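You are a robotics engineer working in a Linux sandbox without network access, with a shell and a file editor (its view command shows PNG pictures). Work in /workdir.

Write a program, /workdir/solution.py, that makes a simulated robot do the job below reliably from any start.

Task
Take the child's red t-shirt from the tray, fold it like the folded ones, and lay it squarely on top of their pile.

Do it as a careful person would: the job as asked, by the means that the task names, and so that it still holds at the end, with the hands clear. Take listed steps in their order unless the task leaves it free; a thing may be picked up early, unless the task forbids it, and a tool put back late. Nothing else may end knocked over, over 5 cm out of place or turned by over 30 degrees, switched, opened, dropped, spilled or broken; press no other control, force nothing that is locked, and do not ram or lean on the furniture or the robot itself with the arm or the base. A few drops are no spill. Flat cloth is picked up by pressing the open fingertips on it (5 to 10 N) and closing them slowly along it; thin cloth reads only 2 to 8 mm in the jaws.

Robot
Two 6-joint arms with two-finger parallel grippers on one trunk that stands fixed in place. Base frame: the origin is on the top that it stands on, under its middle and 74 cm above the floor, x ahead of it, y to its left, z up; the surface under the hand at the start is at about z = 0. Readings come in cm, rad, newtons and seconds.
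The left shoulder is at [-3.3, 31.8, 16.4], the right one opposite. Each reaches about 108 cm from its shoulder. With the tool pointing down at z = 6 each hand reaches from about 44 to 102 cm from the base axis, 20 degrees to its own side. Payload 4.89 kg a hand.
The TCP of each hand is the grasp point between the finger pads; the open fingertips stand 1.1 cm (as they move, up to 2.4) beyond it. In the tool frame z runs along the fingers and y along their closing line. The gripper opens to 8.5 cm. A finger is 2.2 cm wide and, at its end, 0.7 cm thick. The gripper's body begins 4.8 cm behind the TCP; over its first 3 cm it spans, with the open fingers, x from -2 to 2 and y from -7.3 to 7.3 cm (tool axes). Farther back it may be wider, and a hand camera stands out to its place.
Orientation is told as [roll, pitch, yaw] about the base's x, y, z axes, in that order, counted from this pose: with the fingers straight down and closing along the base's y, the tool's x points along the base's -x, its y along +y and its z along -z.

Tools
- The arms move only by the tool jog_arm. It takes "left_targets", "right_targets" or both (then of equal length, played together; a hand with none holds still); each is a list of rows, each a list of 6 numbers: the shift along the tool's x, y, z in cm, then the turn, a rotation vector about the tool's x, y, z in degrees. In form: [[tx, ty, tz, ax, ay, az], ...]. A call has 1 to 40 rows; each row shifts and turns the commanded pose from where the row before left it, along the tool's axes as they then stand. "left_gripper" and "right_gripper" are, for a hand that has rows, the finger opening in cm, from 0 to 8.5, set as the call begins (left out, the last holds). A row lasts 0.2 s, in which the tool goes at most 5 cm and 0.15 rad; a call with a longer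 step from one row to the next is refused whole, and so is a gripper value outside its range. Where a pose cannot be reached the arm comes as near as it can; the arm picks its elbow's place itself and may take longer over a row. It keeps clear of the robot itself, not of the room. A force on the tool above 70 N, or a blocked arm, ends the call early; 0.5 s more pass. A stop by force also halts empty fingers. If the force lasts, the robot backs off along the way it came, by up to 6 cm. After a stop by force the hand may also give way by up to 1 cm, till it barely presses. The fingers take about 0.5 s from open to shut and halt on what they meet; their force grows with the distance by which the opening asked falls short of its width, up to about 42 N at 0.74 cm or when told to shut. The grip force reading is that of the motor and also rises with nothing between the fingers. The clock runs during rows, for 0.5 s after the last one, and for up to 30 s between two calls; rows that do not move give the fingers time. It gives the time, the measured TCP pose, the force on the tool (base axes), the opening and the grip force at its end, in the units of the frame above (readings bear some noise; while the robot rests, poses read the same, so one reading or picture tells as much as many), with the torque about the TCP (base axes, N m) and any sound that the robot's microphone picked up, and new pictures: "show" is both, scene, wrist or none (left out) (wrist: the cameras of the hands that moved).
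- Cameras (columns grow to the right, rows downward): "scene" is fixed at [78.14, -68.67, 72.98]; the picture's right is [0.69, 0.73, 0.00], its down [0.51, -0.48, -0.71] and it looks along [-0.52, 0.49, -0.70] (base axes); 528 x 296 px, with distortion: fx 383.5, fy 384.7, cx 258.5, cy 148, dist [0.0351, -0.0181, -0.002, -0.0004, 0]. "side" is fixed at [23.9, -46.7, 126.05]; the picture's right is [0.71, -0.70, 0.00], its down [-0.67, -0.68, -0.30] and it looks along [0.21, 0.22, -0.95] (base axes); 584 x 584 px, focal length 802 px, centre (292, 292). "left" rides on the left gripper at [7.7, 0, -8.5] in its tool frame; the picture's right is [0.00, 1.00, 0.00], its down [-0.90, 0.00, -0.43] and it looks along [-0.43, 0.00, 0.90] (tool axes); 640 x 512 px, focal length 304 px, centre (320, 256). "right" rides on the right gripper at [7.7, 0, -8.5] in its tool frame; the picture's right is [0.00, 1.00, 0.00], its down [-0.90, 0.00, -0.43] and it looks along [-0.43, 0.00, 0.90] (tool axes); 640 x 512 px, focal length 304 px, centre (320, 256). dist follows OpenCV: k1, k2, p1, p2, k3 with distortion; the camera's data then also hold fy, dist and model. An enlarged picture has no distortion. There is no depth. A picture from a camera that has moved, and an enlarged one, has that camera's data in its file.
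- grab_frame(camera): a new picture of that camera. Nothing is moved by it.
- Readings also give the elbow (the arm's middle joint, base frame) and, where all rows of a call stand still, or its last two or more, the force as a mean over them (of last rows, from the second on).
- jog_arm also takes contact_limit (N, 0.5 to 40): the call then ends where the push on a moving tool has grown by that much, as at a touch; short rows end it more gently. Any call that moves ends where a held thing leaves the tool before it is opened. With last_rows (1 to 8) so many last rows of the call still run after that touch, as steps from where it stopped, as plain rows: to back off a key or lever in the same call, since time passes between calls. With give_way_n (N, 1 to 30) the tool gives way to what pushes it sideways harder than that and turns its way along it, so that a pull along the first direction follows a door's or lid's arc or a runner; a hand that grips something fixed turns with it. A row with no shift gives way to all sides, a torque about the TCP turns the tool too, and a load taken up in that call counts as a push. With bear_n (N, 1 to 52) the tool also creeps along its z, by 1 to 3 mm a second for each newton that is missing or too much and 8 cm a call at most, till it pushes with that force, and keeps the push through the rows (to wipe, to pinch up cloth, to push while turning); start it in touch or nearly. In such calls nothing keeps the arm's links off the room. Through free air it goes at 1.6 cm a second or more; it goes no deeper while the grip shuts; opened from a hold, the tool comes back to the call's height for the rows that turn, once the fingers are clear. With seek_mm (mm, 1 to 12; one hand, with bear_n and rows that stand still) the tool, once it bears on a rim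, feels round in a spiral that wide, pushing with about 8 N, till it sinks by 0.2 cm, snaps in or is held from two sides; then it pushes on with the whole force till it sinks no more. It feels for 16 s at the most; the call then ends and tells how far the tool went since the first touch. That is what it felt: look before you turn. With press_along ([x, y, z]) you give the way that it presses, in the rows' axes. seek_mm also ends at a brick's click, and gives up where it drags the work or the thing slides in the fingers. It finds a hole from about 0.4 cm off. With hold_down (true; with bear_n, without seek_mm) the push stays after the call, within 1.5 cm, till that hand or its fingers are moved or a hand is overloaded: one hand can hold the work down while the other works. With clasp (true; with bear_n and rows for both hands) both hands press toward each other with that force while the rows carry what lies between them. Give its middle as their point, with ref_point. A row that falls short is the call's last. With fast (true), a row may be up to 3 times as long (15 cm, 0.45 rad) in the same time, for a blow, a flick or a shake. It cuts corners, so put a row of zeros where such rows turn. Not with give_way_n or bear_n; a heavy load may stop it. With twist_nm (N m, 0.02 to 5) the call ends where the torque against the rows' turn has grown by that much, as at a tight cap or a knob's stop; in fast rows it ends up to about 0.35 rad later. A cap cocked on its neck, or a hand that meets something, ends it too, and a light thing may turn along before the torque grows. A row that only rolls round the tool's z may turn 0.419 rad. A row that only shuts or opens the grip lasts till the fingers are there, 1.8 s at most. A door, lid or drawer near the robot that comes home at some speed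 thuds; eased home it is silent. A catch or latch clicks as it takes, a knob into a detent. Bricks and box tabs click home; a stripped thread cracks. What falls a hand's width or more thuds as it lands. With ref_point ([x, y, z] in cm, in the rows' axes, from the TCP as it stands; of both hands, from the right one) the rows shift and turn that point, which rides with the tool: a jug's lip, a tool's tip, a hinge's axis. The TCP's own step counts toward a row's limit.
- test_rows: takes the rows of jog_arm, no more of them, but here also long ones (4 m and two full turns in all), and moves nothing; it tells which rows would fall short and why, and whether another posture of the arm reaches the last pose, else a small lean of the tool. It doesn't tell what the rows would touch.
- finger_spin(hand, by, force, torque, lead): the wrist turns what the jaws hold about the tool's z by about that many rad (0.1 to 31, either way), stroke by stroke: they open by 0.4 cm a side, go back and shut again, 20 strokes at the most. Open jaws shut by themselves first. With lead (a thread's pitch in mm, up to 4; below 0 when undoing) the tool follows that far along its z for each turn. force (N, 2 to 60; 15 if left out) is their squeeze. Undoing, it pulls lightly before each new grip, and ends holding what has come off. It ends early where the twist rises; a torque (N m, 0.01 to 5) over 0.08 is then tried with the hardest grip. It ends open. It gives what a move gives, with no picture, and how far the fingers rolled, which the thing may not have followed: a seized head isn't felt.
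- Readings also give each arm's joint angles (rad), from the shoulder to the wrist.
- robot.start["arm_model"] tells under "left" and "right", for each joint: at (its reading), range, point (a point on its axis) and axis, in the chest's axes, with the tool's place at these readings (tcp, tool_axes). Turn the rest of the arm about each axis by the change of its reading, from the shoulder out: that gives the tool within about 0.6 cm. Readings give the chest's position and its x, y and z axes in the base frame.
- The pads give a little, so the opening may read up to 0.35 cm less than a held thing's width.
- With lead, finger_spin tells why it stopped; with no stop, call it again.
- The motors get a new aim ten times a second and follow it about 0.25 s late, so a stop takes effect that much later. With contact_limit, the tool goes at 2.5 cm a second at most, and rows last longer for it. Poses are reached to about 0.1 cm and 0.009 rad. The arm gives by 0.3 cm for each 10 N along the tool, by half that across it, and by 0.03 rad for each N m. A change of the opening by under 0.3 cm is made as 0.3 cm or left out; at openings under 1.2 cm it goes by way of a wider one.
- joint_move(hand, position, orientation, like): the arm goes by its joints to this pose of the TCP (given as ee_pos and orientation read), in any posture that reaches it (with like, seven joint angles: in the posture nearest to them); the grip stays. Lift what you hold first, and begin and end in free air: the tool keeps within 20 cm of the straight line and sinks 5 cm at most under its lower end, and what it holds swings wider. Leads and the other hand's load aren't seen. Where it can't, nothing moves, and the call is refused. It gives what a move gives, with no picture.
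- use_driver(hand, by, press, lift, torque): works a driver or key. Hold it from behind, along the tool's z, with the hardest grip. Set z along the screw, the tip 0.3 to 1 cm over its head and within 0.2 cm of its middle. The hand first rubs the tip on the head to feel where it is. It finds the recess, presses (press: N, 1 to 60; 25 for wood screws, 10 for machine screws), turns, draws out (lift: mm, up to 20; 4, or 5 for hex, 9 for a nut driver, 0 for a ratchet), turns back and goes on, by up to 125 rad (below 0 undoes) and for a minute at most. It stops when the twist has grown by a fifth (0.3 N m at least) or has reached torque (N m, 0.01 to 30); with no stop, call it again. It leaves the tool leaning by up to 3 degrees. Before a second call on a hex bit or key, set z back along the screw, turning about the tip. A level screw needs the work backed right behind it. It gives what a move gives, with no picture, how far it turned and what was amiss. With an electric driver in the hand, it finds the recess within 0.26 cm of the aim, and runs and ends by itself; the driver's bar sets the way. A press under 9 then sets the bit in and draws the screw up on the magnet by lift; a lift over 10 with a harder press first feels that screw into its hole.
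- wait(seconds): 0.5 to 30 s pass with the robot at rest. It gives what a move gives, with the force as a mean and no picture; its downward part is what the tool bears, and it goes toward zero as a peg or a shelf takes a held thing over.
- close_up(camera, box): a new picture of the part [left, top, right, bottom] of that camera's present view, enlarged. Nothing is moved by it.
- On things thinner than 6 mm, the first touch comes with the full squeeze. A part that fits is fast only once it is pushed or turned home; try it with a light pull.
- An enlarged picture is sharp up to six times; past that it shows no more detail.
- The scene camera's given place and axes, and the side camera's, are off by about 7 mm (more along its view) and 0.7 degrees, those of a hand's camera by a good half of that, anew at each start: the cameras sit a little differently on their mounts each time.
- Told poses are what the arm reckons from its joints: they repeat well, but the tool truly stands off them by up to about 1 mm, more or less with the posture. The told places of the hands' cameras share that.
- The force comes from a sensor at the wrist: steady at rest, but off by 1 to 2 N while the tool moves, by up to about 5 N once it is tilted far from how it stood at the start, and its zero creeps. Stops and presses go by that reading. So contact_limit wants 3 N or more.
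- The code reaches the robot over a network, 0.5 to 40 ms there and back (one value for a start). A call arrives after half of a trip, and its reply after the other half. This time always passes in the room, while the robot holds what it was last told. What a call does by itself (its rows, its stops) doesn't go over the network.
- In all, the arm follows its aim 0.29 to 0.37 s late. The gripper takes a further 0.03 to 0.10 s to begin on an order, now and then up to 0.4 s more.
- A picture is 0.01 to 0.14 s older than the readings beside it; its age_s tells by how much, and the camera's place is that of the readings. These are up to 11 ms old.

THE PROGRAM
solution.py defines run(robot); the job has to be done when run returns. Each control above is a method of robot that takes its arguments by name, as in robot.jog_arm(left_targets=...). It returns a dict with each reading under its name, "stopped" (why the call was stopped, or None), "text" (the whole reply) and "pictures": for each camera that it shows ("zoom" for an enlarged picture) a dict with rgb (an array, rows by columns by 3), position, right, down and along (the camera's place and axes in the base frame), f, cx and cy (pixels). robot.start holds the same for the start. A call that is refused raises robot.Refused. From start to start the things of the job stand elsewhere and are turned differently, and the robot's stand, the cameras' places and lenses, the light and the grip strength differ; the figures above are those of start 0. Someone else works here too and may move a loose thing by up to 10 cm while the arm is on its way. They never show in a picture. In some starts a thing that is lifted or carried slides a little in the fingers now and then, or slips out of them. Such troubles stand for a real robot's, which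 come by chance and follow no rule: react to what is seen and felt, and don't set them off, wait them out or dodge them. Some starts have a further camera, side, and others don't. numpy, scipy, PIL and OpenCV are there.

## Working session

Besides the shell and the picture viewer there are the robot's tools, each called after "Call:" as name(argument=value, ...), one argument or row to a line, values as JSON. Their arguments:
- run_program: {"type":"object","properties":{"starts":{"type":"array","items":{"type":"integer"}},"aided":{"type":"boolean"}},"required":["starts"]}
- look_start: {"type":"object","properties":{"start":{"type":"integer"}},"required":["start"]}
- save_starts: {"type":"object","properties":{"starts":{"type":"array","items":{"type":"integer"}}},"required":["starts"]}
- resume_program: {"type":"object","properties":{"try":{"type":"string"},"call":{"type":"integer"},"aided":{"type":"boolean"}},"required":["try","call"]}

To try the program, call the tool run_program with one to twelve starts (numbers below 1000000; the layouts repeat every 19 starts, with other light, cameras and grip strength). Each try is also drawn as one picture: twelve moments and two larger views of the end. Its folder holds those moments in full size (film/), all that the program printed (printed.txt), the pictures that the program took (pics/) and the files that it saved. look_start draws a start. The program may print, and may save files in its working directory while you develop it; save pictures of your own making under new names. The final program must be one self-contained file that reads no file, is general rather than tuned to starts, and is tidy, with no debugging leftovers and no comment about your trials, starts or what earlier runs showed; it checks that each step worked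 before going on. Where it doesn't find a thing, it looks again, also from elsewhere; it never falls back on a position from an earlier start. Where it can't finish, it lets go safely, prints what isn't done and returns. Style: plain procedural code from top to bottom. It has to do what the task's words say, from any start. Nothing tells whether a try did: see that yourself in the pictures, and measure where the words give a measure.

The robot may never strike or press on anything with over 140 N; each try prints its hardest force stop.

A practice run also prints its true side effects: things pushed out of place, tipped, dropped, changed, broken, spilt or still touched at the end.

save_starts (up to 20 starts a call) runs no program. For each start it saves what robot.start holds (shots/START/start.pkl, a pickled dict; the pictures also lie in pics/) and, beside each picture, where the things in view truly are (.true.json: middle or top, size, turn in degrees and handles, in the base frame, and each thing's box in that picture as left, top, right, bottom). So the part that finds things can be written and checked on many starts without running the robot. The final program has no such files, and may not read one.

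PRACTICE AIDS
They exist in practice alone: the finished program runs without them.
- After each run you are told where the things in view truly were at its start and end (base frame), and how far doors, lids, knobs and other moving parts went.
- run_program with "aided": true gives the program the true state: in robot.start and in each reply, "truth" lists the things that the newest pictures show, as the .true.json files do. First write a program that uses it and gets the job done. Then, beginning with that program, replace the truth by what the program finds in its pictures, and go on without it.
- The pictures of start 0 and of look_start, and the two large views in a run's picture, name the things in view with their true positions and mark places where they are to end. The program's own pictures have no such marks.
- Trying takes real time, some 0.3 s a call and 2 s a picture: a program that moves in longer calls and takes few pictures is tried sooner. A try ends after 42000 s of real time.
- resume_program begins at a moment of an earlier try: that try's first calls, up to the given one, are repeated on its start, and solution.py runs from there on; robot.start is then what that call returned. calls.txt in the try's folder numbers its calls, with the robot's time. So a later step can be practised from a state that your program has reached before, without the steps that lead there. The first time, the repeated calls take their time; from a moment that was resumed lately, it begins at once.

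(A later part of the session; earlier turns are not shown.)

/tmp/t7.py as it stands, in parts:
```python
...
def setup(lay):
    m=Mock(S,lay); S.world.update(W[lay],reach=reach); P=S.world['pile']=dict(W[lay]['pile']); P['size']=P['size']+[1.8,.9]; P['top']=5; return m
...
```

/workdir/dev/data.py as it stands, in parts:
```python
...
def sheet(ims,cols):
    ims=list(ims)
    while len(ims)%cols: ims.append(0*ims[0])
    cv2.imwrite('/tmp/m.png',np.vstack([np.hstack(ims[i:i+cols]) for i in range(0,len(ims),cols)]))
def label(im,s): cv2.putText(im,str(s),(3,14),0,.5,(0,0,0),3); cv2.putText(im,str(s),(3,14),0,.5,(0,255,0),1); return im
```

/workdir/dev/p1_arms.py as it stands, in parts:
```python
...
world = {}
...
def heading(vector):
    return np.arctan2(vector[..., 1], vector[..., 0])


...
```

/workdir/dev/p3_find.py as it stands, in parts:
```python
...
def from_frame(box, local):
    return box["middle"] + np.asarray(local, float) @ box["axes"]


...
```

```bash
cd /workdir; cat dev/p2_look.py dev/p3_find.py dev/p35_shirt.py dev/x_log.py
```

```text
# ---------------------------------------------------------------- looking

def camera_pose(tcp, axes):
    return tcp + axes @ CAMERA_PLACE, CAMERA_AXES @ np.swapaxes(axes, -1, -2)


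def to_pixels(eye, axes, points, focal=FOCAL, middle=PICTURE_MIDDLE):
    local = (points - eye[..., None, :]) @ np.swapaxes(axes, -1, -2)
    return focal * local[..., :2] / np.maximum(local[..., 2:], 1e-3) + middle


def in_sight(hand, q, other_q, points):
    """Which of the points the hand's camera sees, past its fingers, the arms and the mast."""
    eye, axes = camera_pose(*tool_pose(hand, q))
    column, row = np.moveaxis(to_pixels(eye, axes, points), -1, 0)
    aside = np.abs(column - PICTURE_MIDDLE[0])
    seen = (aside < 315) & (row > 4) & ((row < 296) | (aside < 80) & (row < 440))
    rays = (*np.broadcast_arrays(eye[..., None, None, :], points[:, None, :]), np.zeros(1))
    for starts, ends, radii in (pick(links(hand, q), slice(0, 6)), links(OTHER[hand], other_q), MAST):
        seen &= gap(rays, (starts[..., None, :, :], ends[..., None, :, :], radii)) > 0
    return seen


def shown(view, places, z=0.0):
    return in_sight(view["hand"], view["q"], view["other_q"], raised(places, z))


def sample(view, layer, places, z=0.0):
    """The values of one of the view's layers at these places."""
    pixels = to_pixels(view["eye"], view["axes"], raised(places, z), *view["lens"])
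    return ndimage.map_coordinates(view[layer], np.moveaxis(pixels[..., ::-1], -1, 0), order=1, mode="nearest")


def take_picture(hand, close_up_of=None):
    """A picture with its camera's place. Its layers for red and for yellow are near 0 on wood or white."""
    if close_up_of is None:
        picture = world["robot"].grab_frame(camera=hand)["pictures"][hand]
    else:
        middle = to_pixels(*camera_pose(*pose(hand)), close_up_of[None])[0].clip(80, 2 * PICTURE_MIDDLE - 81)
        box = np.r_[middle - 80, middle + 80].astype(int).tolist()
        picture = world["robot"].close_up(camera=hand, box=box)["pictures"]["zoom"]
    axes = np.array([picture["right"], picture["down"], picture["along"]], float)
    red, green, blue = np.moveaxis(cv2.GaussianBlur(picture["rgb"].astype("f4"), (0, 0), 0.8) + 4, -1, 0)
    hue, light = np.log(red * blue / green ** 2), np.log(red * green * blue) / 3
    return {"red": hue, "yellow": -hue * np.exp(light) / 160, "warmth": np.log(red / blue), "brown": red - blue,
            "light": light, "eye": picture["position"] + world["offsets"][hand] @ axes, "axes": axes,
            "lens": (picture["f"], np.array([picture["cx"], picture["cy"]])),
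            "hand": hand, "q": joints(hand), "other_q": joints(OTHER[hand])}


def calibrate(hand):
    """Note how far the hand's camera sits off its told place, from two pictures that are half a turn apart."""
    eye = np.array([32.0, -8.0 * MIRROR[hand], 52.0])
    axes = leaning(np.arange(16) * np.pi / 8, np.arcsin(-CAMERA_AXES[2, 0]), 0, 0)
    q = joints_for(hand, eye - axes @ CAMERA_PLACE, axes).reshape(2, 8, 6)
    cost = np.nan_to_num(crowding(clearance(hand, q, PARKED)) + np.abs(q[..., 5]), nan=999).sum(0)
    views = []
    for goal in q[:, cost.argmin()]:
        travel({hand: goal, OTHER[hand]: PARKED})
        views.append(take_picture(hand))
    lights = [sample(view, "light", square(eye[:2], 16, 0.2)) for view in views]
    details = [ndimage.gaussian_filter(light, 1) - ndimage.gaussian_filter(light, 6) for light in lights]
    fits = cv2.matchTemplate(details[1], details[0][20:-20, 20:-20], cv2.TM_CCOEFF_NORMED)
    shift = 0.2 * (np.array(np.unravel_index(fits.argmax(), fits.shape)) - 20)
    print("   calibrate", hand, (shift / 2).round(2), fits.max().round(2))  # DEV
    if fits.max() > 0.25:
        world["offsets"][hand] = views[0]["axes"] @ raised(shift / 2, 0)


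def viewpoint(places, avoid):
    """The hand and both arms' joint angles for a view of these places from well above, and not from those to avoid."""
    middle = (places.min(0) + places.max(0)) / 2
    offsets = [radius * direction(angle) for radius in (9, 18, 30, 45) for angle in np.arange(8) * np.pi / 4]
    eyes = np.array([raised(middle + offset, z) for offset in [0] + offsets for z in (46, 54, 62)])
    aims = unit(raised(middle, 0) - eyes)
    slants = Rotation.from_rotvec(np.cross(-UP, aims) / np.sinc(np.arccos(-aims[:, 2:]) / np.pi)).as_matrix()
    rolls = leaning(np.arange(16) * np.pi / 8, 0.2, 0, 0)
    axes = (slants[:, None] @ rolls).reshape(-1, 3, 3)
    eyes = eyes.repeat(len(rolls), 0)
    slant_cost = 14 * (length(eyes[:, :2] - middle) / eyes[:, 2]) ** 2 + 0.03 * eyes[:, 2]
    slant_cost += sum(20 * (length(eyes - eye) < 14) for eye in avoid)
    choices = []
    for hand in HANDS:
        q = joints_for(hand, eyes - axes @ CAMERA_PLACE, axes)
        for other_q in (joints(OTHER[hand]), PARKED):
            cost = slant_cost + crowding(clearance(hand, q, other_q)) + 0.8 * np.abs(q - joints(hand)).max(1)
            cost += 0.8 * np.abs(other_q - joints(OTHER[hand])).max()
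            fit = np.flatnonzero(cost < 100)
            cost = cost[fit] + 60 * (~in_sight(hand, q[fit], other_q, raised(places, 0))).mean(1)
            choices += [(cost[k], hand, q[fit[k]], other_q) for k in np.argsort(cost)[:1]]
    if not choices:
        raise Setback("no camera can be brought to look")
    _, hand, q, other_q = min(choices, key=lambda choice: choice[0])
    return hand, {hand: q, OTHER[hand]: other_q}


def disc(middle, radius):
    """Some places that stand for a round patch."""
    return middle + np.concatenate([share * radius * direction(np.arange(count) * 2 * np.pi / count)
                                    for share, count in ((0, 1), (0.55, 7), (1, 16))])


# ---------------------------------------------------------------- finding the table, the tray and the pile

def frame(middle, along, size=(0.0, 0.0)):
    """A level frame or box. Its first coordinate runs along, its second one to the left of that."""
    along = unit(np.asarray(along, float))
    return {"middle": np.asarray(middle, float), "along": along, "axes": np.array([along, leftward(along)]),
            "size": np.asarray(size, float)}


def to_frame(box, places):
    return (places - box["middle"]) @ box["axes"].T


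def from_frame(box, local):
    return box["middle"] + np.asarray(local, float) @ box["axes"]


def depth_in(box, places):
    """How far the places are inside the box; below 0 outside it."""
    return (box["size"] / 2 - np.abs(to_frame(box, places))).min(-1)


def angle_between(first, second):
    return wrap(heading(second["along"]) - heading(first["along"]))


def turned(box, toward):
    """The same box, with the one of its four directions that points most nearly this way as its first."""
    quarters = int(np.rint(wrap(heading(toward) - heading(box["along"])) / (np.pi / 2)))
    return frame(box["middle"], direction(heading(box["along"]) + quarters * np.pi / 2), np.roll(box["size"], quarters))


def square(middle, half, cell):
    """A square grid of places."""
    marks = np.arange(-half, half + cell / 2, cell)
    return middle + np.stack(np.meshgrid(marks, marks, indexing="ij"), -1)


def fit_box(places, scores, seed, cell):
    """The rectangle round the seed in which the scores of the places have the greatest sum."""
    jitter = np.random.default_rng(0).uniform(-0.5, 0.5, (scores.size, 2))
    cells, scores = (places.reshape(-1, 2) - seed) / cell + jitter, scores.ravel()
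    zero = int(length(cells).max()) + 2
    best = -np.inf, None
    for angle in np.radians(np.arange(90)):
        box = frame(seed, direction(angle))
        bins = (cells @ box["axes"].T + zero).astype(int)
        bounds = np.full((2, 2), zero) + [-(zero // 8), zero // 8]
        for axis in (0, 1, 0, 1):
            between = (bins[:, 1 - axis] > bounds[1 - axis, 0]) & (bins[:, 1 - axis] <= bounds[1 - axis, 1])
            total = np.cumsum(np.bincount(bins[between, axis], scores[between], 2 * zero))
            bounds[axis] = total[:zero].argmin(), zero + total[zero:].argmax()
        gain = total[bounds[1, 1]] - total[bounds[1, 0]]
        if gain > best[0]:
            edges = (bounds + 1 - zero) * cell
            best = gain, frame(from_frame(box, edges.mean(1)), box["along"], edges[:, 1] - edges[:, 0])
    return best[1]


def find_table(views):
    """The table's top: the rectangle that is as brown as the wood on which the robot stands."""
    places = square(0, 110, 1.0).reshape(-1, 2)
    stand = (np.abs(places[:, 0] - 6) < 16) & (np.abs(places[:, 1]) < 34)
    brown = np.full(len(places), -np.inf)
    for view in views:
        seen = shown(view, places) & (length(places - view["eye"][:2]) < 85)
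        if (seen & stand).sum() > 100:
            values = sample(view, "brown", places)
            brown[seen] = np.maximum(brown, values / np.median(values[seen & stand]))[seen]
    known = np.isfinite(brown)
    if not known.any():
        raise Setback("the table is not to be seen")
    divide = (1 + np.percentile(brown[known], 20)) / 2
    return fit_box(places, np.where(known, np.clip(5 * (brown - divide), -1, 1), -0.02), np.zeros(2), 1.0)


def find_patch(views, colour, z):
    """The middle of the largest red or yellow patch on the table; else None."""
    places = square(0, 110, 1.0)
    on_table = depth_in(world["table"], places) > 0
    best = 60, None
    for view in views:
        mask = on_table & (sample(view, colour, places, z) > 0.25)
        mask[mask] = shown(view, places[mask], z)
        labels, count = ndimage.label(ndimage.binary_opening(mask, iterations=2))
        for label in range(1, count + 1):
            if (labels == label).sum() > best[0]:
                best = (labels == label).sum(), places[labels == label].mean(0)
    return best[1]


def find_tray(view, seed):
    """The tray's rim: the box round the seed that is paler than the wood next to it; else None."""
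    places = square(seed, 30, 0.5)
    known = depth_in(world["table"], places) > 0
    known[known] = shown(view, places[known], TRAY_RIM)
    tan = sample(view, "warmth", places, TRAY_RIM) - 0.2 * sample(view, "light", places, TRAY_RIM)
    red, away = sample(view, "red", places, TRAY_RIM) > 0.15, length(places - seed)
    inner, outer = tan[known & ~red & (away < 12)], tan[known & ~red & (away > 22)]
    if min(len(inner), len(outer)) < 100 or np.median(outer) - np.median(inner) < 0.08:
        return None
    tan = np.where(red & (away < 15), np.median(inner), np.where(known, tan, np.median(outer)))
    return fit_box(places, ndimage.gaussian_filter(tan, 7) - tan - 0.01, seed, 0.5)


def find_board(view, guess):
    """The board under the pile: the outline about the guess that is most plainly paler inside than out, and how plainly."""
    marks = np.linspace(-0.44, 0.44, 9)
    rim = np.concatenate([(0.5 + 1j * marks) * 1j ** quarter for quarter in range(4)])
    rim, outs = rim.real * BOARD[0] + 1j * rim.imag * BOARD[1], 1j ** np.arange(4).repeat(len(marks))
    view = dict(view, tan=view["warmth"] - 0.2 * view["light"])
    middle, angle = guess["middle"], heading(guess["along"])
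    for step, count in ((1.0, 11), (0.4, 4), (0.15, 4)):
        middles, angles = square(middle, step * count, step).reshape(-1, 2), angle + 0.06 * step * np.arange(-count, count + 1)
        edges = np.exp(1j * angles)[:, None, None] * (rim + np.outer((1, -1), outs) * (0.25 + 0.6 * step))
        tan = sample(view, "tan", middles[:, None, None, None] + np.stack([edges.real, edges.imag], -1), BOARD_HEIGHT)
        fits = np.clip((tan[:, :, 0] - tan[:, :, 1]) / 0.2, -0.3, 1).mean(-1)
        place, turn = np.unravel_index(fits.argmax(), fits.shape)
        middle, angle = middles[place], angles[turn]
    print("   board", middle.round(1), np.degrees(angle).round(1), fits.max().round(2))  # DEV
    return fits.max(), frame(middle, direction(angle), BOARD)


def seams(view, places, z):
    """How strongly fine dark lines show at the places of a grid with cells of 0.2 cm."""
    light = sample(view, "light", places, z)
    return ndimage.gaussian_filter(ndimage.grey_closing(light, size=7) - light, 1)


def find_pile(view):
    """The top shirt of the pile, pointing from its collar to its folded end; None if it is not in sight."""
    z = PILE_HEIGHT - 0.4
    seed = find_patch([view], "yellow", z)
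    if seed is None:
        return None
    places = square(seed, 20, 0.25)
    hue = sample(view, "red", places, z)
    divide = (np.median(hue[length(places - seed) < 6]) + np.median(hue[length(places - seed) > 17])) / 2
    box = fit_box(places, np.clip(12 * (divide - hue), -1, 1), seed, 0.25)
    if not shown(view, from_frame(box, square(0, 0.5, 0.25).reshape(-1, 2) * box["size"]), z).all():
        return None
    ends = [turned(box, direction(heading(box["along"]) + quarter * np.pi / 2)) for quarter in range(4)]
    box = max(ends, key=lambda end: seams(view, from_frame(
        end, square([4.6 - end["size"][0] / 2, 0], 3.2, 0.2)), z).mean())
    collar, rounding = 0.9, 0.9
    return frame(from_frame(box, (-collar / 2, 0)), box["along"], box["size"] + (collar + rounding, rounding))


# ---------------------------------------------------------------- finding the shirt

def find_shirt(view, z):
    """The shirt's cells, its outline and which of the outline is in sight; None if it is not there."""
    seed = find_patch([view], "red", z)
    if seed is None:
        return None
    places = square(seed, 48, 0.25)
    red, light = sample(view, "red", places, z) > RED, sample(view, "light", places, z)
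    depth = depth_in(world["table"], places)
    red &= (depth > 0) | (depth > -5) & (light > np.median(light[red & (depth > 0)]) - 0.5)
    labels, _ = ndimage.label(ndimage.binary_opening(red, iterations=2))
    mask = ndimage.binary_fill_holes(labels == 1 + np.bincount(labels.ravel(), minlength=2)[1:].argmax())
    if not mask.any():
        return None
    cells, outline = places[mask], places[mask & ~ndimage.binary_erosion(mask)]
    clear = shown(view, outline + unit(outline - cells.mean(0)), z)
    return {"cells": cells, "outline": outline, "clear": clear, "places": places, "mask": mask, "z": z,
            "area": mask.sum() * 0.25 ** 2, "hand": view["hand"]}


def shirt_box(shirt):
    """The rectangle that the shirt fills best."""
    return fit_box(shirt["places"][::2, ::2], 2.0 * shirt["mask"][::2, ::2] - 1, shirt["cells"].mean(0), 0.5)


def extreme(places, toward):
    return places[(places @ toward).argmax()]


def tip_of(shirt, toward, radius=2.5):
    """The middle of the cloth that lies farthest out in a direction."""
    reach = shirt["cells"] @ toward
    end = extreme(shirt["cells"], toward)
    return shirt["cells"][(reach > reach.max() - radius) & (length(shirt["cells"] - end) < 3 * radius)].mean(0)


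def far_ends(shirt, across=None):
    """The shirt's two ends in about this direction, or else in that of its greatest length."""
    if across is None:
        directions = direction(np.radians(np.arange(180)))
        across = directions[np.ptp(shirt["outline"] @ directions.T, axis=0).argmax()]
    for _ in range(3):
        ends = np.array([tip_of(shirt, across), tip_of(shirt, -across)])
        across = unit(ends[0] - ends[1])
    return ends


def hem_corners(shirt, down):
    """Places just inside the two corners that lie in this direction, the left one first."""
    return np.array([extreme(shirt["outline"], down + 0.6 * out) - 1.8 * down - 1.2 * out
                     for out in (leftward(down), -leftward(down))])


def find_body(shirt):
    """The frame of a shirt that is spread out, from its collar toward its hem; None if it is not spread out."""
    box = shirt_box(shirt)
    box = turned(box, box["axes"][box["size"].argmax()])
    if np.abs(box["size"] - BODY + (2.5, 0)).max() > 6:
        return None
    v, u = to_frame(box, shirt["cells"]).T
    box = turned(box, -box["along"] * np.sign(v[np.abs(u) > box["size"][1] / 2].sum() or 1))
    v = to_frame(box, shirt["outline"])[:, 0]
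    return frame(from_frame(box, (v.min(), 0)), box["along"], (np.ptp(v), box["size"][1]))


def centred(shirt, body):
    """The frame of the body, set on the line from the middle of the collar to the middle of the hem."""
    v = to_frame(body, shirt["cells"])[:, 0]
    collar, hem = shirt["cells"][v < 4].mean(0), shirt["cells"][v > body["size"][0] - 8].mean(0)
    return frame(collar - to_frame(body, collar)[0] * unit(hem - collar), hem - collar, body["size"])


def bundle_box(shirt, along):
    """The box of the folded shirt, which points about this way from its collar to its fold."""
    box = turned(shirt_box(shirt), along)
    collar, fold = to_frame(box, shirt["outline"])[:, 0].min(), box["size"][0] / 2
    print("   box", round(fold - collar, 1), box["size"][1], widths(box, shirt))  # DEV
    return frame(from_frame(box, ((collar + fold) / 2, 0)), box["along"], (fold - collar, box["size"][1]))


def side_grip(outline, side, part):
    """The place just inside a sleeve's end or a corner of the hem, in the frame of the body."""
    outline = outline[side * outline[:, 1] > 0]
    if part == "hem":
        v = extreme(outline, (1, side))[0] - 2.5
        return np.array([v, outline[np.abs(outline[:, 0] - v) < 0.5, 1].mean() - 0.9 * side])
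    outline = outline[outline[:, 0] < 21]
    end = extreme(outline, (0, side))
    return end + 1.8 * unit(outline[length(outline - end) < 4.5].mean(0) - end)


def lies_flat(shirt, body, slack):
    """Whether the body has its full size and its corners, and both sleeves show, give or take the slack."""
    v, u = to_frame(body, shirt["outline"]).T
    out = np.abs(u) - body["size"][1] / 2
    sleeves = [out[(side * u > 0) & (v < 20)].max(initial=0) for side in (1, -1)]
    corners = [(out + v - body["size"][0])[side * u > 0].max() for side in (1, -1)]
    print("   flat?", body["size"].round(1), np.round(sleeves, 1), np.round(corners, 1), np.abs(out[(v > 22) & (v < body["size"][0] - 5)]).max().round(1), shirt["area"])  # DEV
    return (np.all(np.abs(body["size"] - BODY) < 2.5 + slack) and min(sleeves) > 2 - slack and min(corners) > -5 - slack
            and np.abs(out[(v > 22) & (v < body["size"][0] - 5)]).max() < 2 + slack)


def shows_front(shirt, body):
    """Whether the deep neckline of the shirt's front is to be seen below the collar."""
    view = take_picture(shirt["hand"], raised(from_frame(body, (7, 0)), 0.5))
    grid = square(np.array([7.0, 0.0]), 7, 0.2)
    lines = seams(view, from_frame(body, grid + 0.1 * grid[..., 1:] ** 2 * (-1, 0)), 0.5)[:, 20:-20].mean(1)
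    v = grid[:, 0, 0]
    print("   neck", (1000 * lines[::2]).astype(int).tolist())  # DEV
    return lines[(v > 6) & (v < 9)].max() > 1.6 * lines[v > 9.5].max()


def track(body, known, outline):
    """The frame, moved so that the known places in it lie on the outline again."""
    tree = cKDTree(outline)
    for _ in range(40):
        placed = from_frame(body, known)
        distances, nearest = tree.query(placed)
        good = distances <= np.percentile(distances, 85)
        old, new = placed[good], outline[nearest[good]]
        turn = np.angle(np.vdot((old - old.mean(0)) @ (1, 1j), (new - new.mean(0)) @ (1, 1j)))
        middle = from_frame(frame(new.mean(0), direction(turn)), body["middle"] - old.mean(0))
        body = frame(middle, direction(heading(body["along"]) + turn), body["size"])
    return body


def widths(F, shirt):
    q = to_frame(F, shirt["outline"]); lo, hi = q[:, 0].min(), q[:, 0].max(); o = []
    for v in lo + (hi - lo) * np.array([.1, .25, .4, .55, .7, .85, .95]):
        k = abs(q[:, 0] - v) < .4
        if k.any(): o.append('%.1f/%.1f' % (q[k, 1].min(), q[k, 1].max()))
    return ' '.join(o) + ' v %.1f %.1f' % (lo, hi)


def dev_start(robot):
    import builtins, time, pickle, glob, os
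    log = open('log.txt', 'w', buffering=1); t0 = time.time()
    def say(*a):
        builtins.print('%5.1f %4d' % (world.get("reading", {}).get("time_s", 0), time.time() - t0), *a, file=log)
        if not str(a[0]).startswith((' ', 'pass', 'fold', 'carry')): builtins.print(*a)
    G = globals(); G['print'] = say
    real_take, real_jog, views = take_picture, jog, []
    def take(*a):
        v = real_take(*a); views.append({k: v[k] for k in ('eye', 'axes', 'lens', 'hand', 'q', 'other_q')})
        pickle.dump(dict(views=views, **{k: world.get(k) for k in ('table', 'tray', 'pile')}), open('state.pkl', 'wb'))
        f = sorted(glob.glob('pics/*.png'))[-1:]
        if f and not a[1:]:
            os.makedirs('keep', exist_ok=True); cv2.imwrite('keep/' + f[0][5:-3] + 'jpg', cv2.imread(f[0]), [1, 93]); os.system('cp %sjson keep/' % f[0][:-3])
        return v
    def jog2(rows, grip=None, **o):
        s = real_jog(rows, grip, **o)
        if s and 'contact_limit' not in o: say('   STOP', s)
        if 'out of reach' in world['reading']['text']: say('   REACH', [l for l in world['reading']['text'].splitlines() if 'reach' in l], *[joints(h).round(3).tolist() for h in HANDS])
        return s
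    G['take_picture'], G['jog'] = take, jog2
```

```bash
cd /workdir; cat dev/t/t6.py dev/t/t7.py dev/plan_view.py dev/top.py dev/fin.py dev/pre.py dev/sumup.py dev/mock.py; ls dev/t runs | tail -80; cat runs/038_start626/log.txt | cut -c1-220 | head -150
```

```text
import os
from t7 import *
SH=np.array([(2.4,16),(-25.5,16),(-25,20),(-31,22),(-37.5,15),(-41.6,6)]); SH=np.r_[SH,(SH*[1,-1])[::-1]]
SL=np.array([(1,23),(-10,16),(-30,15)]); SL=np.r_[SL,(SL*[1,-1])[::-1]]
def site(r): s=r[1]; return f"{s['kind']} {s['side']*s['order']} {s['middle']} {np.degrees(S.heading(s['along'])):.0f}"
def draw(lay,sites):
    im=np.full((330,330,3),255,'u1'); c=S.world['table']['middle']*[1,.4]
    px=lambda P:(165-2.1*(np.array(P)-c)[...,::-1]).astype('i4')
    box=lambda b,m=0:S.from_frame(b,np.array([(1,1),(1,-1),(-1,-1),(-1,1)])*(b['size']/2+m))
    for P,col in[(box(S.world['table']),(0,0,0)),(box(S.world['tray']),(128,128,128)),(box(S.world['pile']),(0,180,220)),(box(S.world['pile'],2.6),(0,180,220))]+sites: cv2.polylines(im,[px(P)],True,col,1,cv2.LINE_AA)
    for p,r in(((6,42),7.6),((6,-42),7.6),((0,0),5.4)): cv2.circle(im,tuple(map(int,px(p))),int(r*2.1),(0,0,0))
    cv2.imwrite(f'/tmp/site{lay:02}.png',label(im,lay))
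for lay in map(int,sys.argv[1:]):
    if not os.path.exists(f'/workdir/shots/{lay}/start.pkl'): print('no',lay); continue
    m=setup(lay); t0=time.time(); P=[]
    t=truth(lay)['wash tray']; F=S.frame(t['centre'][:2],S.direction(np.radians(t['yaw']-97)))
    r,x=q(S.plan_pass,'sleeves',S.from_frame(F,[(-6,8),(6.6,-6.9)]),42,1); o=[lay,r and site(r),x.split('planned')[-1]]
    if r and r[1]['kind']=='relay': r,x=q(S.plan_pass,'sleeves',S.from_frame(r[1],[(0,21),(0,-21)])[::r[1]['side']],42,1); o+=[r and site(r),x.split('planned')[-1]]
    if r:
        P+=[(S.from_frame(r[1],SL),(255,128,0))]
        t1=time.time(); r,x=q(S.plan_pass,'hem',S.from_frame(r[1],[(-24.5,-13.5),(-24.5,13.5)]),28,1); o+=[r and site(r),r and q(S.folding_cost,r[1])[1][14:],x.split('planned')[-1],round(time.time()-t0)]
    if r:
        P+=[(S.from_frame(r[1],SH),(0,0,255))]; B=S.frame(S.from_frame(r[1],(-7,0)),-r[1]['along'],S.FOLDED); c,G=S.plan_delivery(B,S.world['pile'])
        o+=['direct %.0f'%S.plan_carry(B,S.world['pile'])[0],'goal (%.0f,%.0f) %.0f carry %.0f'%(*G['middle'],np.degrees(S.heading(G['along'])),S.plan_carry(B,G)[0])]
        P+=[(S.from_frame(G,np.array([(1,1),(1,-1),(-1,-1),(-1,1)])*S.BOARD/2),(0,160,0))]
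    print(*[str(k)[:60] for k in o],sep=' | ',flush=True); draw(lay,P)
import sys,time,io,contextlib; sys.path.insert(0,'/workdir/dev')
from data import *
from mock import Mock
W=pickle.load(open('/workdir/dev/worlds.pkl','rb')); reach=pickle.load(open('/workdir/dev/reach.pkl','rb'))
def q(f,*a):
    b=io.StringIO()
    with contextlib.redirect_stdout(b):
        try: r=f(*a)
        except S.Setback as e: r=None; print('FAIL')
    x=b.getvalue()
    for k in ['np.float64','   option','   alone',"'",'[',']','(',')',',']: x=x.replace(k,'')
    return r,x.replace('left ','L').replace('right ','R').replace('\n',';')
def folds(site):
    o=[]
    for s in(1,-1):
        for a,b,h in(((-30,20),(-30,-2),1.8),((-.7,15.3),(-2.2,3),1.2)):
            o.append(q(S.plan_fold,S.from_frame(site,[a[0],s*a[1]]),S.from_frame(site,[b[0],s*b[1]]),h)[1])
    o.append(q(S.plan_fold,S.from_frame(site,[-.5,0]),S.from_frame(site,[-34,0]),2.4)[1])
    B=S.frame(S.from_frame(site,[-29.7,0]),site['along'],(25,18)); o.append(' carry'+q(S.plan_carry,B,S.world['pile'])[1]); return ''.join(o)
def setup(lay):
    m=Mock(S,lay); S.world.update(W[lay],reach=reach); P=S.world['pile']=dict(W[lay]['pile']); S.world.update(trail={},sites={},keep_off=S.KEEP_OFF,setbacks=0,doubt=False,offsets=dict.fromkeys(S.HANDS,np.zeros(3))); return m
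if __name__=='__main__':
  for lay in map(int,sys.argv[1:]):
    setup(lay); first=S.frame((-46,30),S.direction(np.radians(135)))
    for c,site in S.best_sites('hem',30.5,1)[:9]:
        o=S.pass_options('hem',S.from_frame(first,[(0,15),(0,-15)]),30.5,{1:[(c,site)]})
        t=time.time(); x=q(S.best_pass,'hem',o[:1])[1]; t1=time.time()
        print(lay,x,folds(site),round(t1-t,1),round(time.time()-t1,1))
#!/usr/bin/env python3
# plan_view.py cols starts... : orthographic mosaic of all known pictures of a layout
import sys,cv2,numpy as np,json,glob
sys.path.insert(0,'/workdir/dev')
def proj(p,P):
    d=P-np.array(p['position']); x=d@p['right'];y=d@p['down'];z=d@p['along']
    ok=z>5; z=np.maximum(z,1)
    return (x/z*p['f']+p['cx']).astype('f4'),(y/z*p.get('fy',p['f'])+p['cy']).astype('f4'),ok
cols=int(sys.argv[1]); ims=[]; sc=2.2
for s in sys.argv[2:]:
    xs=100-np.arange(int(215*sc))/sc; ys=110-np.arange(int(190*sc))/sc
    P=np.stack(np.broadcast_arrays(xs[:,None],ys[None,:],0.),-1)
    best=np.zeros(P.shape[:2])-1; out=np.zeros(P.shape,'u1')
    for f in glob.glob(f'shots/{s}/pics/*.png')+glob.glob(f'runs/005_start{s}/pics/*.png'):
        p=json.load(open(f[:-3]+'json')); im=cv2.imread(f); u,v,ok=proj(p,P)
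        o=cv2.remap(im,u,v,cv2.INTER_LINEAR); ok&=(u>0)&(v>0)&(u<im.shape[1]-1)&(v<im.shape[0]-1)
        b,g,r=[cv2.blur(o[...,i].astype('f4'),(3,3)) for i in range(3)]
        sco=ok*(0.01+np.minimum((r-b),60)/60*1.+.3*(p['position'][2]/np.linalg.norm(P-p['position'],axis=-1)))-1*(~ok)
        m=sco>best; out[m]=o[m]; best[m]=sco[m]
    px=lambda x,y:(int((110-y)*sc),int((100-x)*sc))
    for y in (42,-42): cv2.circle(out,px(6,y),int(7.6*sc),(255,255,0),1); cv2.circle(out,px(6,y),int(25*sc),(255,255,0),1); cv2.circle(out,px(6,y),int(92*sc),(255,255,0),1)
    cv2.circle(out,px(0,0),int(5.4*sc),(255,255,0),1)
    cv2.putText(out,s,(3,18),0,.7,(0,255,0),2); ims.append(out)
while len(ims)%cols: ims.append(0*ims[0])
cv2.imwrite('/tmp/m.png',np.vstack([np.hstack(ims[i:i+cols]) for i in range(0,len(ims),cols)]))
#!/usr/bin/env python3
# top.py cols px_per_cm half x y run:call,call... : base-aligned orthophotos (x up, y left) with table, tray, pile outlines
import sys; sys.path.insert(0,'/workdir/dev')
from data import *; from shirts import load
cols,sc,half=int(sys.argv[1]),float(sys.argv[2]),float(sys.argv[3]); c=np.array(sys.argv[4:6],float); ims=[]
for r in sys.argv[6:]:
    r,_,ks=r.partition(':'); r=glob.glob('/workdir/runs/'+r.replace('_','_start',1))[0]
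    for k in ks.split(','):
        f=(glob.glob(r+'/pics/%03d_*.png'%int(k))+glob.glob(r+'/keep/%03d_*.jpg'%int(k)))[0]
        im=ortho(load(f),patch(c,0,half,sc),.5); px=lambda P:((half-(np.array(P)-c))*sc)[...,::-1].astype('i4')
        for p,R in(((6,42),7.6),((6,-42),7.6),((0,0),5.4)): cv2.circle(im,tuple(map(int,px(p))),int(R*sc),(255,255,0))
        ims.append(label(im,r.split('start')[-1]+' '+f.split('/')[-1][:-4]))
sheet(ims,cols)
#!/usr/bin/env python3
# fin.py cols px_per_cm run[:index]... : orthophoto of the picture taken after the lay on the pile's plane, with the pile's outline
import sys; sys.path.insert(0,'/workdir/dev')
from data import *; from shirts import load
cols,sc=int(sys.argv[1]),float(sys.argv[2]); ims=[]
for r in sys.argv[3:]:
    r,_,k=r.partition(':'); r=glob.glob('/workdir/runs/'+r.replace('_','_start',1))[0]; st=pickle.load(open(r+'/state.pkl','rb')); P=st['pile']
    fs=[f for f in sorted(glob.glob(r+'/pics/*.png'),key=lambda f:int(f.split('/')[-1].split('_')[0])) if 'zoom' not in f]
    if not k:
        n=open(r+'/log.txt').read().split('result')[-1].count('expected'); k=-1-n
    f=fs[int(k)]
    im=ortho(load(f),patch(P['middle'],S.heading(-P['along']),17,sc),6.5)
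    a=((17-P['size'][::-1]/2)*sc).astype(int); cv2.rectangle(im,tuple(a.tolist()),tuple((int(34*sc)-a).tolist()),(255,0,0),1)
    ims.append(label(im,r.split('start')[-1]+' '+f.split('/')[-1][:-4]))
sheet(ims,cols)
#!/usr/bin/env python3
# pre.py cols px_per_cm half run:call,call... : orthophotos (centred on the red patch) of the pictures of these calls
import sys; sys.path.insert(0,'/workdir/dev')
from data import *; from shirts import load
cols,sc,half=int(sys.argv[1]),float(sys.argv[2]),float(sys.argv[3]); ims=[]
for r in sys.argv[4:]:
    r,_,ks=r.partition(':'); r=glob.glob('/workdir/runs/'+r.replace('_','_start',1))[0]; st=pickle.load(open(r+'/state.pkl','rb')); S.world['table']=st['table']; al=None
    for k in ks.split(','):
        f=glob.glob(r+'/pics/%03d_*.png'%int(k))[0]; v=load(f); S.shown=lambda v,p,z=0:np.ones(p.shape[:-1],bool); s=S.find_shirt(dict(v,hand=0),1.2); b=S.shirt_box(s)
        b=S.turned(b,b['axes'][b['size'].argmax()] if al is None else al); al=b['along']
        ims.append(label(ortho(v,patch(b['middle'],S.heading(al),half,sc),1.2),r.split('start')[-1]+' '+f.split('/')[-1][:-4]))
sheet(ims,cols)
#!/usr/bin/env python3
# sumup.py RUNPREFIX... : one line per try from its log
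import sys,glob,re
for pre in sys.argv[1:]:
  for r in sorted(glob.glob('/workdir/runs/'+pre+'*')):
    try: L=open(r+'/log.txt').read().splitlines()
    except OSError: continue
    g=lambda k:[l for l in L if k in l]
    o=[r.split('/')[-1],'passes %d'%len(g(' pass ')),'retry %d'%len(g('Trying'))]
    if g(' result '):
        c=re.findall(r'[-\d.]+',g(' carry ')[-1].split('carry')[1]); x=[float(k) for k in re.findall(r'-?[\d.]+',g(' result ')[-1].split('result')[1])]
        u=x[:-2]; o+=['bundle %s x %s'%(c[1],c[2]),'u %.1f %.1f (w %.1f, fold end %.1f)'%(min(u),max(u),max(u)-min(u),u[-3]-u[-4]),'v %.1f %.1f (l %.1f)'%(*x[-2:],x[-1]-x[-2]),'mid %.1f'%((x[-1]+x[-2])/2),'lays %d'%len(g(' result '))]
    print(*o,*[l[11:] for l in g('Not done')],sep=' | ')
"""Kinematic stand-in for the robot, to test planning offline."""
import pickle,numpy as np
from scipy.spatial.transform import Rotation as Rot
class Mock:
    class Refused(Exception): pass
    def __init__(s,S,layout):
        s.S=S; s.start=pickle.load(open(f'/workdir/shots/{layout}/start.pkl','rb')); s.r=dict(s.start); s.log=[]; s.worst=99
        S.world.clear(); S.world.update(robot=s,reading=s.start)
        s.P={h:S.pose(h) for h in S.HANDS}; s.q={h:S.joints_for(h,*s.P[h]) for h in S.HANDS}
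    def jog_arm(s,**k):
        S=s.S; r=dict(s.r); n=max(len(k.get(h+'_targets',[])) for h in S.HANDS); assert 1<=n<=40
        for i in range(n):
            for h in S.HANDS:
                if h+'_targets' in k:
                    row=np.array(k[h+'_targets'][i]); p,R=s.P[h]; assert np.linalg.norm(row[:3])<=5 and np.linalg.norm(np.radians(row[3:]))<=.15
                    s.P[h]=(p+R@row[:3],R@Rot.from_rotvec(np.radians(row[3:])).as_matrix()); q=S.joints_for(h,*s.P[h])
                    if not np.abs(q-s.q[h]).max()<.6: print('MOCK jump',h,s.q[h].round(2),q.round(2))
                    s.q[h]=q
            c=min(S.clearance(h,s.q[h],s.q[S.OTHER[h]]) for h in S.HANDS); s.worst=min(s.worst,c)
            if c<-.5: print('MOCK clearance',round(float(c),1),[s.P[h][0].round() for h in S.HANDS])
            s.log.append({h:s.q[h] for h in S.HANDS})
        for h in S.HANDS:
            r[h+'_ee_pos']=s.P[h][0].tolist(); r[h+'_orientation']=Rot.from_matrix(s.P[h][1]@S.TOOL_DOWN).as_euler('xyz').tolist(); r[h+'_joint angles']=np.insert(s.q[h],2,0).tolist()
            if h+'_gripper' in k: r[h+'_opening']=max(k[h+'_gripper'],.3)
        r['time_s']=round(r['time_s']+.2*n+.5,1); r['stopped']=None; r['text']=''; s.r=r; return r
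    def grab_frame(s,camera):
        eye,ax=s.S.camera_pose(*s.P[camera])
        return {'pictures':{camera:dict(rgb=np.zeros((512,640,3),'u1'),position=eye,right=ax[0],down=ax[1],along=ax[2])}}
017_start408
017_start414
018_start418
018_start420
018_start423
018_start424
018_start427
018_start433
019_start437
019_start446
019_start456
019_start465
019_start475
019_start484
020_start420
020_start421
020_start423
020_start433
020_start437
020_start475
021_start497
021_start499
021_start502
021_start503
021_start505
021_start508
022_start505
023_start505
024_start505
025_start505
026_start505
027_start505
028_start505
029_start505
030_start505
031_start515
031_start516
031_start524
032_start515
032_start516
032_start519
032_start520
032_start524
032_start526
033_start532
033_start533
033_start536
033_start537
033_start540
033_start550
034_start515
034_start516
034_start519
034_start520
034_start524
034_start526
035_start553
035_start554
035_start556
035_start557
035_start565
035_start569
036_start570
036_start572
036_start574
036_start578
036_start584
036_start588
037_start589
037_start590
037_start592
037_start593
037_start598
037_start599
038_start609
038_start613
038_start614
038_start621
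038_start623
038_start626
 13.8   22    calibrate left [0.4 0.5] 0.96
 30.9   41    calibrate right [ 0.4 -0.3] 0.91
 43.6   58    pile (array([16.2, 21. ]), array([22.55, 18.65]), np.float64(43.0))
 46.5   83       folding [ 1.1  3.6  3.8 36.1  9.9 61.9]
 46.5  114       folding [ 1.1  1.9  4.5 48.1 21.  88.6]
 46.5  167       folding [180.    1.1   1.1   1.1  79.2 164.5]
 46.5  200       folding [  1.1   1.1   4.5  47.  180.   69.4]
 46.5  352    option 176.6 sleeves 1 [ 18. -32.] -110 dp inf
 46.5  361    option 179.8 sleeves 1 [ 22. -28.] -100 dp inf
 46.5  369    option 181.0 sleeves 1 [ 14. -32.] -120 dp inf
 46.5  377    option 181.3 sleeves -1 [ 20. -44.] -160 dp 55.3
 46.5  385       option 152.6 hem 1 [ 36. -42.] -60 dp 25.1
 46.5  393    option 182.4 sleeves -1 [ 18. -40.] -150 dp 48.3
 46.5  401       option 152.5 hem 1 [ 36. -42.] -60 dp 25.6
 46.5  408    option 182.7 sleeves -1 [ 16. -36.] -160 dp 46.3
 46.5  416       option 152.4 hem 1 [ 36. -42.] -60 dp 25.1
 46.5  424    option 184.4 sleeves -1 [ 18. -44.] -175 dp 51.7
 46.5  433       option 152.8 hem 1 [ 36. -42.] -60 dp 25.1
 46.5  441    option 185.4 sleeves -1 [ 22. -46.] -150 dp inf
 46.5  449    option 186.0 sleeves -1 [ 14. -32.] -145 dp 50.2
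 46.5  457       option 152.3 hem 1 [ 36. -42.] -60 dp 26.2
 46.5  464    option 186.7 sleeves -1 [24.  6.] 140 dp 39.2
 46.5  471       option 152.1 hem 1 [ 36. -42.] -60 dp 25.1
 46.5  480    option 186.9 sleeves 1 [ 44. -12.] -55 dp 16.5
 46.5  488       option 169.5 hem 1 [ 36. -42.] -60 dp inf
 46.5  496       option 262.7 hem 1 [ 34. -46.] -70 dp inf
 46.5  505       option 538.4 hem 1 [ 34. -36.] -50 dp 63.2
 46.5  512    option 187.1 sleeves -1 [ 16. -32.] -170 dp 42.9
 46.5  520       option 152.4 hem 1 [ 36. -42.] -60 dp 25.1
 46.5  525    option 187.5 sleeves -1 [16.  0.] 135 dp 39.7
 46.5  531       option 154.3 hem 1 [ 36. -42.] -60 dp 35.1
 46.5  537    option 188.4 sleeves -1 [ 14. -28.] -155 dp 60.0
 46.5  543       option 152.3 hem 1 [ 36. -42.] -60 dp 25.1
 46.5  550    option 188.6 sleeves -1 [ 20. -42.] -140 dp 60.5
 46.5  557    option 189.5 sleeves -1 [ 16. -36.] -135 dp 55.6
 46.5  564       option 152.4 hem 1 [ 36. -42.] -60 dp 25.1
 46.5  572    option 190.4 sleeves -1 [ 12. -30.] -135 dp 61.5
 46.5  577    option 191.5 sleeves -1 [18. -2.] 145 dp 40.0
 46.5  583       option 152.1 hem 1 [ 36. -42.] -60 dp 25.1
 46.5  590    option 192.7 sleeves -1 [ 18. -42.] 170 dp 46.0
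 46.5  597       option 153.1 hem 1 [ 36. -42.] -60 dp 25.1
 46.5  603    option 193.3 sleeves -1 [ 16. -38.] 180 dp 42.8
 46.5  610       option 152.6 hem 1 [ 36. -42.] -60 dp 25.1
 46.5  615    option 194.2 sleeves -1 [18.  2.] 125 dp 45.1
 46.5  621       option 154.4 hem 1 [ 36. -42.] -60 dp 44.0
 46.5  627    option 194.5 sleeves -1 [14. -6.] 140 dp 49.5
 46.5  634    option 196.1 sleeves 1 [ 38. -16.] -55 dp inf
 46.5  642    option 196.6 sleeves -1 [ 14. -32.] -120 dp inf
 46.5  650    option 197.1 sleeves -1 [ 18. -32.] -110 dp inf
 46.5  658    option 197.4 sleeves 1 [ 42. -14.] -45 dp 15.5
 46.5  664       option 177.9 hem 1 [ 36. -42.] -60 dp inf
 46.5  670       option 275.7 hem 1 [ 34. -46.] -70 dp inf
 46.5  675       option 548.3 hem 1 [ 34. -36.] -50 dp 89.4
 46.5  681    option 199.4 sleeves -1 [ 18. -50.] -165 dp 63.9
 46.5  687    option 199.7 sleeves 1 [ 38. -18.] -40 dp 16.1
 46.5  692       option 182.1 hem 1 [ 36. -42.] -60 dp inf
 46.5  697       option 281.2 hem 1 [ 34. -46.] -70 dp inf
 46.5  702       option 553.4 hem 1 [ 34. -36.] -50 dp inf
 46.5  706       option 792.1 hem 1 [38.  2.] 50 dp 65.0
 46.5  710    option 201.2 sleeves -1 [ 20. -40.] 155 dp 46.9
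 46.5  714    option 208.8 sleeves -1 [ 22. -30.] -100 dp inf
 46.5  718    option 211.1 sleeves -1 [ 24. -40.] 145 dp 50.7
 46.5  718    planned 218.5
 46.5  718 pass sleeves 1 [[50.5, -16.2], [68.2, -24.8]] sleeves -1 [ 16. -36.] -160 area 280.4375
 86.8  772    hover left 104 [0.4 0.5 1.3]
 99.3  956    pinch [('left', 0.45, [68.2, -24.8, 3.0], 0), ('right', 0.4, [50.0, -15.8, 3.0], 16)]
 99.3  956    apart 19.7 -1.1
103.6 1092    apart 23.2 0.3
105.0 1140    apart 26.7 0.2
106.1 1169    apart 30.2 0.5
106.9 1193    apart 33.7 0.5
107.9 1222    apart 37.2 0.5
109.1 1258    apart 40.7 0.5
135.8 1403    option 152.4 hem 1 [ 36. -42.] -60 dp 20.8
135.8 1403    planned 162.8
135.8 1403 pass hem 1 [[33.5, -16.3], [42.2, -41.5]] hem 1 [ 36. -42.] -60 area 948.0625
143.3 1413    hover left 101 [0.1 0.1 0.1]
155.5 1515    pinch [('left', 0.4, [33.6, -16.4, 2.6], 0), ('right', 0.45, [42.3, -41.4, 2.7], 0)]
155.5 1515    apart 26.7 0.8
179.0 1741    flat? [44.4 33. ] [3.9 4.5] [-3.1 -3.2] 1.3 1403.875
179.0 1742    neck [11, 9, 16, 25, 33, 33, 60, 99, 74, 46, 31, 36, 34, 30, 24, 23, 26, 26, 37, 44, 32, 24, 29, 33, 30, 26, 39, 48, 34, 30, 41, 45, 38, 39, 32, 40]
179.0 1742 fold [38.6 -8.5] [ 22.4 -18.7] ['left'] 1.0
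187.3 1758    hover left 95 [0.1 0.4 0.9]
192.9 1803    pinch [('left', 0.25, [38.6, -8.5, 2.8], 1)]
203.1 1885    sides 1 sleeve 8.9 -15.5/8.8 -20.6/8.9 -18.8/8.6 -16.3/8.5 -16.3/8.6 -16.3/11.5 -15.7/11.6 v -0.2 44.2
203.1 1885 fold [ 44.8 -32.5] [ 41.2 -37.3] ['left'] 4.1
205.7 1891    hover left 106 [0.1 0.2 0.2]
211.8 1934    pinch [('left', 0.25, [44.8, -32.6, 2.7], 0)]
219.0 1985    sides 1 hem 9.4 -15.9/8.6 -20.8/8.8 -18.9/8.7 -16.4/8.6 -16.4/8.8 -16.4/8.8 -15.7/9.0 v -0.2 44.3
219.0 1985 fold [  5.5 -27. ] [ 23.6 -15.9] ['left'] 11.0
224.1 1993    hover left 104 [0.  0.2 0.5]
229.7 2030    pinch [('left', 0.33, [5.6, -27.0, 2.8], 0)]
238.2 2092    sides -1 sleeve 8.8 -8.0/8.5 -7.9/8.7 -8.0/8.6 -10.0/8.6 -14.0/9.1 -16.3/8.8 -2.7/8.8 v -0.1 44.5
238.2 2093 Trying again, because neither hand has a way for the next fold.
242.3 2099    sides -1 hem 9.4 -8.0/8.5 -7.9/8.8 -8.0/8.6 -10.0/8.6 -14.0/9.1 -16.3/8.8 -3.0/8.8 v -0.1 44.5
242.3 2099 Trying again, because neither hand has a way for the next fold.
244.9 2104    sides -1 hem 9.4 -8.0/8.5 -7.9/8.9 -8.0/8.6 -10.0/8.6 -14.0/9.1 -16.3/8.8 -2.7/8.8 v -0.1 44.5
244.9 2104 Trying again, because neither hand has a way for the next fold.
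247.1 2109    sides -1 hem 9.4 -8.0/8.5 -7.9/8.8 -8.0/8.6 -10.0/8.8 -14.0/9.1 -16.3/8.8 -3.0/8.8 v -0.1 44.5
247.1 2109 Trying again, because neither hand has a way for the next fold.
249.4 2113    sides -1 hem 9.4 -8.0/8.5 -7.9/8.8 -8.0/8.6 -10.0/8.6 -14.0/9.1 -16.3/8.8 -2.7/8.8 v -0.1 44.5
249.4 2113 Starting over, because a hem would not stay folded in.
261.9 2136    option 163.6 sleeves -1 [ 20. -44.] -160 dp inf
261.9 2138    option 164.1 sleeves -1 [ 18. -40.] -150 dp 21.4
261.9 2140       option 152.5 hem 1 [ 36. -42.] -60 dp 25.6
261.9 2142    option 164.4 sleeves -1 [ 16. -36.] -160 dp 19.4
261.9 2145       option 152.4 hem 1 [ 36. -42.] -60 dp 25.1
261.9 2147    option 165.6 sleeves -1 [ 14. -32.] -145 dp 23.2
261.9 2149       option 152.3 hem 1 [ 36. -42.] -60 dp 26.2
261.9 2151    option 165.9 sleeves -1 [ 18. -44.] -175 dp inf
261.9 2154    option 167.7 sleeves 1 [ 18. -32.] -110 dp inf
261.9 2156    option 167.9 sleeves -1 [ 22. -46.] -150 dp inf
261.9 2158    option 168.8 sleeves -1 [ 16. -36.] -135 dp 29.3
261.9 2160       option 152.4 hem 1 [ 36. -42.] -60 dp 25.1
261.9 2162    option 168.9 sleeves -1 [24.  6.] 140 dp 12.5
261.9 2164       option 152.1 hem 1 [ 36. -42.] -60 dp 25.1
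261.9 2166    option 168.9 sleeves -1 [ 14. -28.] -155 dp 33.0
261.9 2168       option 152.3 hem 1 [ 36. -42.] -60 dp 25.1
261.9 2170    option 168.9 sleeves -1 [16.  0.] 135 dp 13.2
261.9 2171       option 154.3 hem 1 [ 36. -42.] -60 dp 35.1
261.9 2173    option 169.1 sleeves -1 [ 12. -30.] -135 dp 34.6
261.9 2175       option 152.3 hem 1 [ 36. -42.] -60 dp 25.1
261.9 2177    option 169.3 sleeves -1 [ 16. -32.] -170 dp 16.0
261.9 2180       option 152.4 hem 1 [ 36. -42.] -60 dp 25.1
261.9 2182    option 169.4 sleeves -1 [ 20. -42.] -140 dp 33.4
261.9 2184       option 152.6 hem 1 [ 36. -42.] -60 dp 25.1
261.9 2186    option 172.5 sleeves 1 [ 22. -28.] -100 dp inf
261.9 2188    option 172.6 sleeves 1 [ 14. -32.] -120 dp inf
261.9 2190    option 173.4 sleeves -1 [18. -2.] 145 dp 13.3
261.9 2192       option 152.1 hem 1 [ 36. -42.] -60 dp 25.1
261.9 2194    option 173.9 sleeves -1 [ 18. -42.] 170 dp 18.5
261.9 2196       option 153.1 hem 1 [ 36. -42.] -60 dp 25.1
261.9 2199    option 174.8 sleeves -1 [ 14. -32.] -120 dp inf
261.9 2200    option 174.9 sleeves -1 [18.  2.] 125 dp 18.3
261.9 2202       option 154.4 hem 1 [ 36. -42.] -60 dp 44.0
261.9 2204    option 175.0 sleeves -1 [ 16. -38.] 180 dp 16.4
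261.9 2207       option 152.6 hem 1 [ 36. -42.] -60 dp 25.1
261.9 2208    option 175.7 sleeves -1 [14. -6.] 140 dp 22.6
261.9 2210    option 176.7 sleeves -1 [ 18. -32.] -110 dp inf
261.9 2213    option 180.4 sleeves 1 [ 44. -12.] -55 dp 8.7
261.9 2216       option 169.5 hem 1 [ 36. -42.] -60 dp inf
261.9 2218       option 262.7 hem 1 [ 34. -46.] -70 dp inf
261.9 2220       option 538.4 hem 1 [ 34. -36.] -50 dp 63.2
261.9 2223    option 181.1 sleeves -1 [ 18. -50.] -165 dp inf
261.9 2223    planned 186.7
261.9 2223 pass sleeves 1 [[11.9, -10.6], [42.8, -38.9]] sleeves -1 [ 16. -36.] -160 area 781.375
299.6 2267    hover left 98 [0.2 0.2 0.4]
311.9 2411    pinch [('left', 0.45, [42.9, -38.9, 2.8], 0), ('right', 0.45, [12.5, -11.0, 2.9], 15)]
311.9 2411    apart 41.9 -0.3
345.4 2766    option 155.9 hem 1 [ 36. -42.] -60 dp inf
```

```bash
cd /workdir; cat dev/data.py; mkdir -p /tmp/w; cat > /tmp/w/lay.py <<'E'
import sys; sys.path.insert(0,'/workdir/dev/t')
from t7 import *
def canvas(sc=3.0,c=(20,0),H=(200,200)):
    im=np.full((int(H[0]*sc),int(H[1]*sc),3),255,'u1')
    px=lambda P:((np.array(H)/2-(np.array(P)-c))*sc)[...,::-1].astype('i4')
    box=lambda b,m=0:S.from_frame(b,np.array([(1,1),(1,-1),(-1,-1),(-1,1)])*(b['size']/2+m))
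    for P,col in[(box(S.world['table']),(0,0,0)),(box(S.world['tray']),(128,128,128)),(box(S.world['pile']),(0,180,220)),(box(S.world['pile'],2.6),(0,180,220))]: cv2.polylines(im,[px(P)],True,col,1,cv2.LINE_AA)
    P=S.world['pile']; cv2.arrowedLine(im,tuple(map(int,px(P['middle']))),tuple(map(int,px(P['middle']+10*P['along']))),(0,180,220))
    for p,r in(((6,42),7.6),((6,-42),7.6),((0,0),5.4)): cv2.circle(im,tuple(map(int,px(p))),int(r*sc),(0,0,0))
    return im,px
if __name__=='__main__':
    ims=[]
    for lay in (5,8,18):
        setup(lay); im,px=canvas(2.3,(15,0)); ims.append(label(im,lay))
        for k in('table','tray','pile'): b=S.world[k]; print(lay,k,b['middle'].round(1),np.degrees(S.heading(b['along'])).round(1),b['size'].round(1))
    sheet(ims,3)
E
OMP_NUM_THREADS=1 python /tmp/w/lay.py
```

```text
import sys,pickle,glob,json,numpy as np,cv2
sys.path[:0]=['/workdir','/workdir/dev']
import solution as S
def views(lay):
    vs=pickle.load(open(glob.glob(f'/workdir/runs/01[45]_start{380+lay}/views.pkl')[0],'rb'))
    for v in vs:
        for k in('hue','warmth','light'): v[k]=v[k].astype('f4')
        v['lens']=(S.FOCAL,S.PICTURE_MIDDLE)
        v['red']=v['hue']; v['yellow']=-v['hue']*np.exp(v['light'])/160
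        im=rgb(v).astype('f4'); v['brown']=im[...,2]-im[...,0]
    return vs
def truth(lay):
    o={}
    for f in glob.glob(f'/workdir/shots/{lay}/pics/*.true.json')+glob.glob(f'/workdir/runs/005_start{lay}/pics/*.true.json'):
        for t in json.load(open(f))['things']:
            n=t['name']+(' low' if t['name']=='folded t-shirt' and t['centre'][2]<3 else ''); o[n]=t
    return o
def rgb(v):
    h,w,l=v['hue'],v['warmth'],v['light']; g=l-h/3; r=l+h/6+w/2; b=l+h/6-w/2
    return np.clip(np.exp(np.dstack([b,g,r]))-4,0,255).astype('u1')
def ortho(v,P,z=0):
    return cv2.remap(rgb(v),S.to_pixels(v['eye'],v['axes'],S.raised(P,z)).astype('f4'),None,cv2.INTER_CUBIC)
def patch(c,ang,half,sc):
    t=half-np.arange(int(2*half*sc))/sc; e=S.direction(ang); return c+t[:,None,None]*e+t[None,:,None]*S.leftward(e)
def sheet(ims,cols):
    ims=list(ims)
    while len(ims)%cols: ims.append(0*ims[0])
    cv2.imwrite('/tmp/m.png',np.vstack([np.hstack(ims[i:i+cols]) for i in range(0,len(ims),cols)]))
def label(im,s): cv2.putText(im,str(s),(3,14),0,.5,(0,0,0),3); cv2.putText(im,str(s),(3,14),0,.5,(0,255,0),1); return im
5 table [14.5 -7.4] 45.0 [ 80. 141.]
5 tray [ 66.9 -29.4] 130.0 [26.5 26.5]
5 pile [20.6 15.7] 66.0 [22.6 18.6]
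8 table [13.1 -6. ] 45.0 [ 80. 145.]
8 tray [ 68.4 -28.6] 127.0 [26.5 26.5]
8 pile [17.4 15. ] 67.0 [22.3 18.4]
18 table [ 9.5 -2.5] 45.0 [ 80. 135.]
18 tray [ 59.2 -21.4] 120.0 [26.5 26.5]
18 pile [16.3 20.9] 44.0 [22.3 18.9]
```

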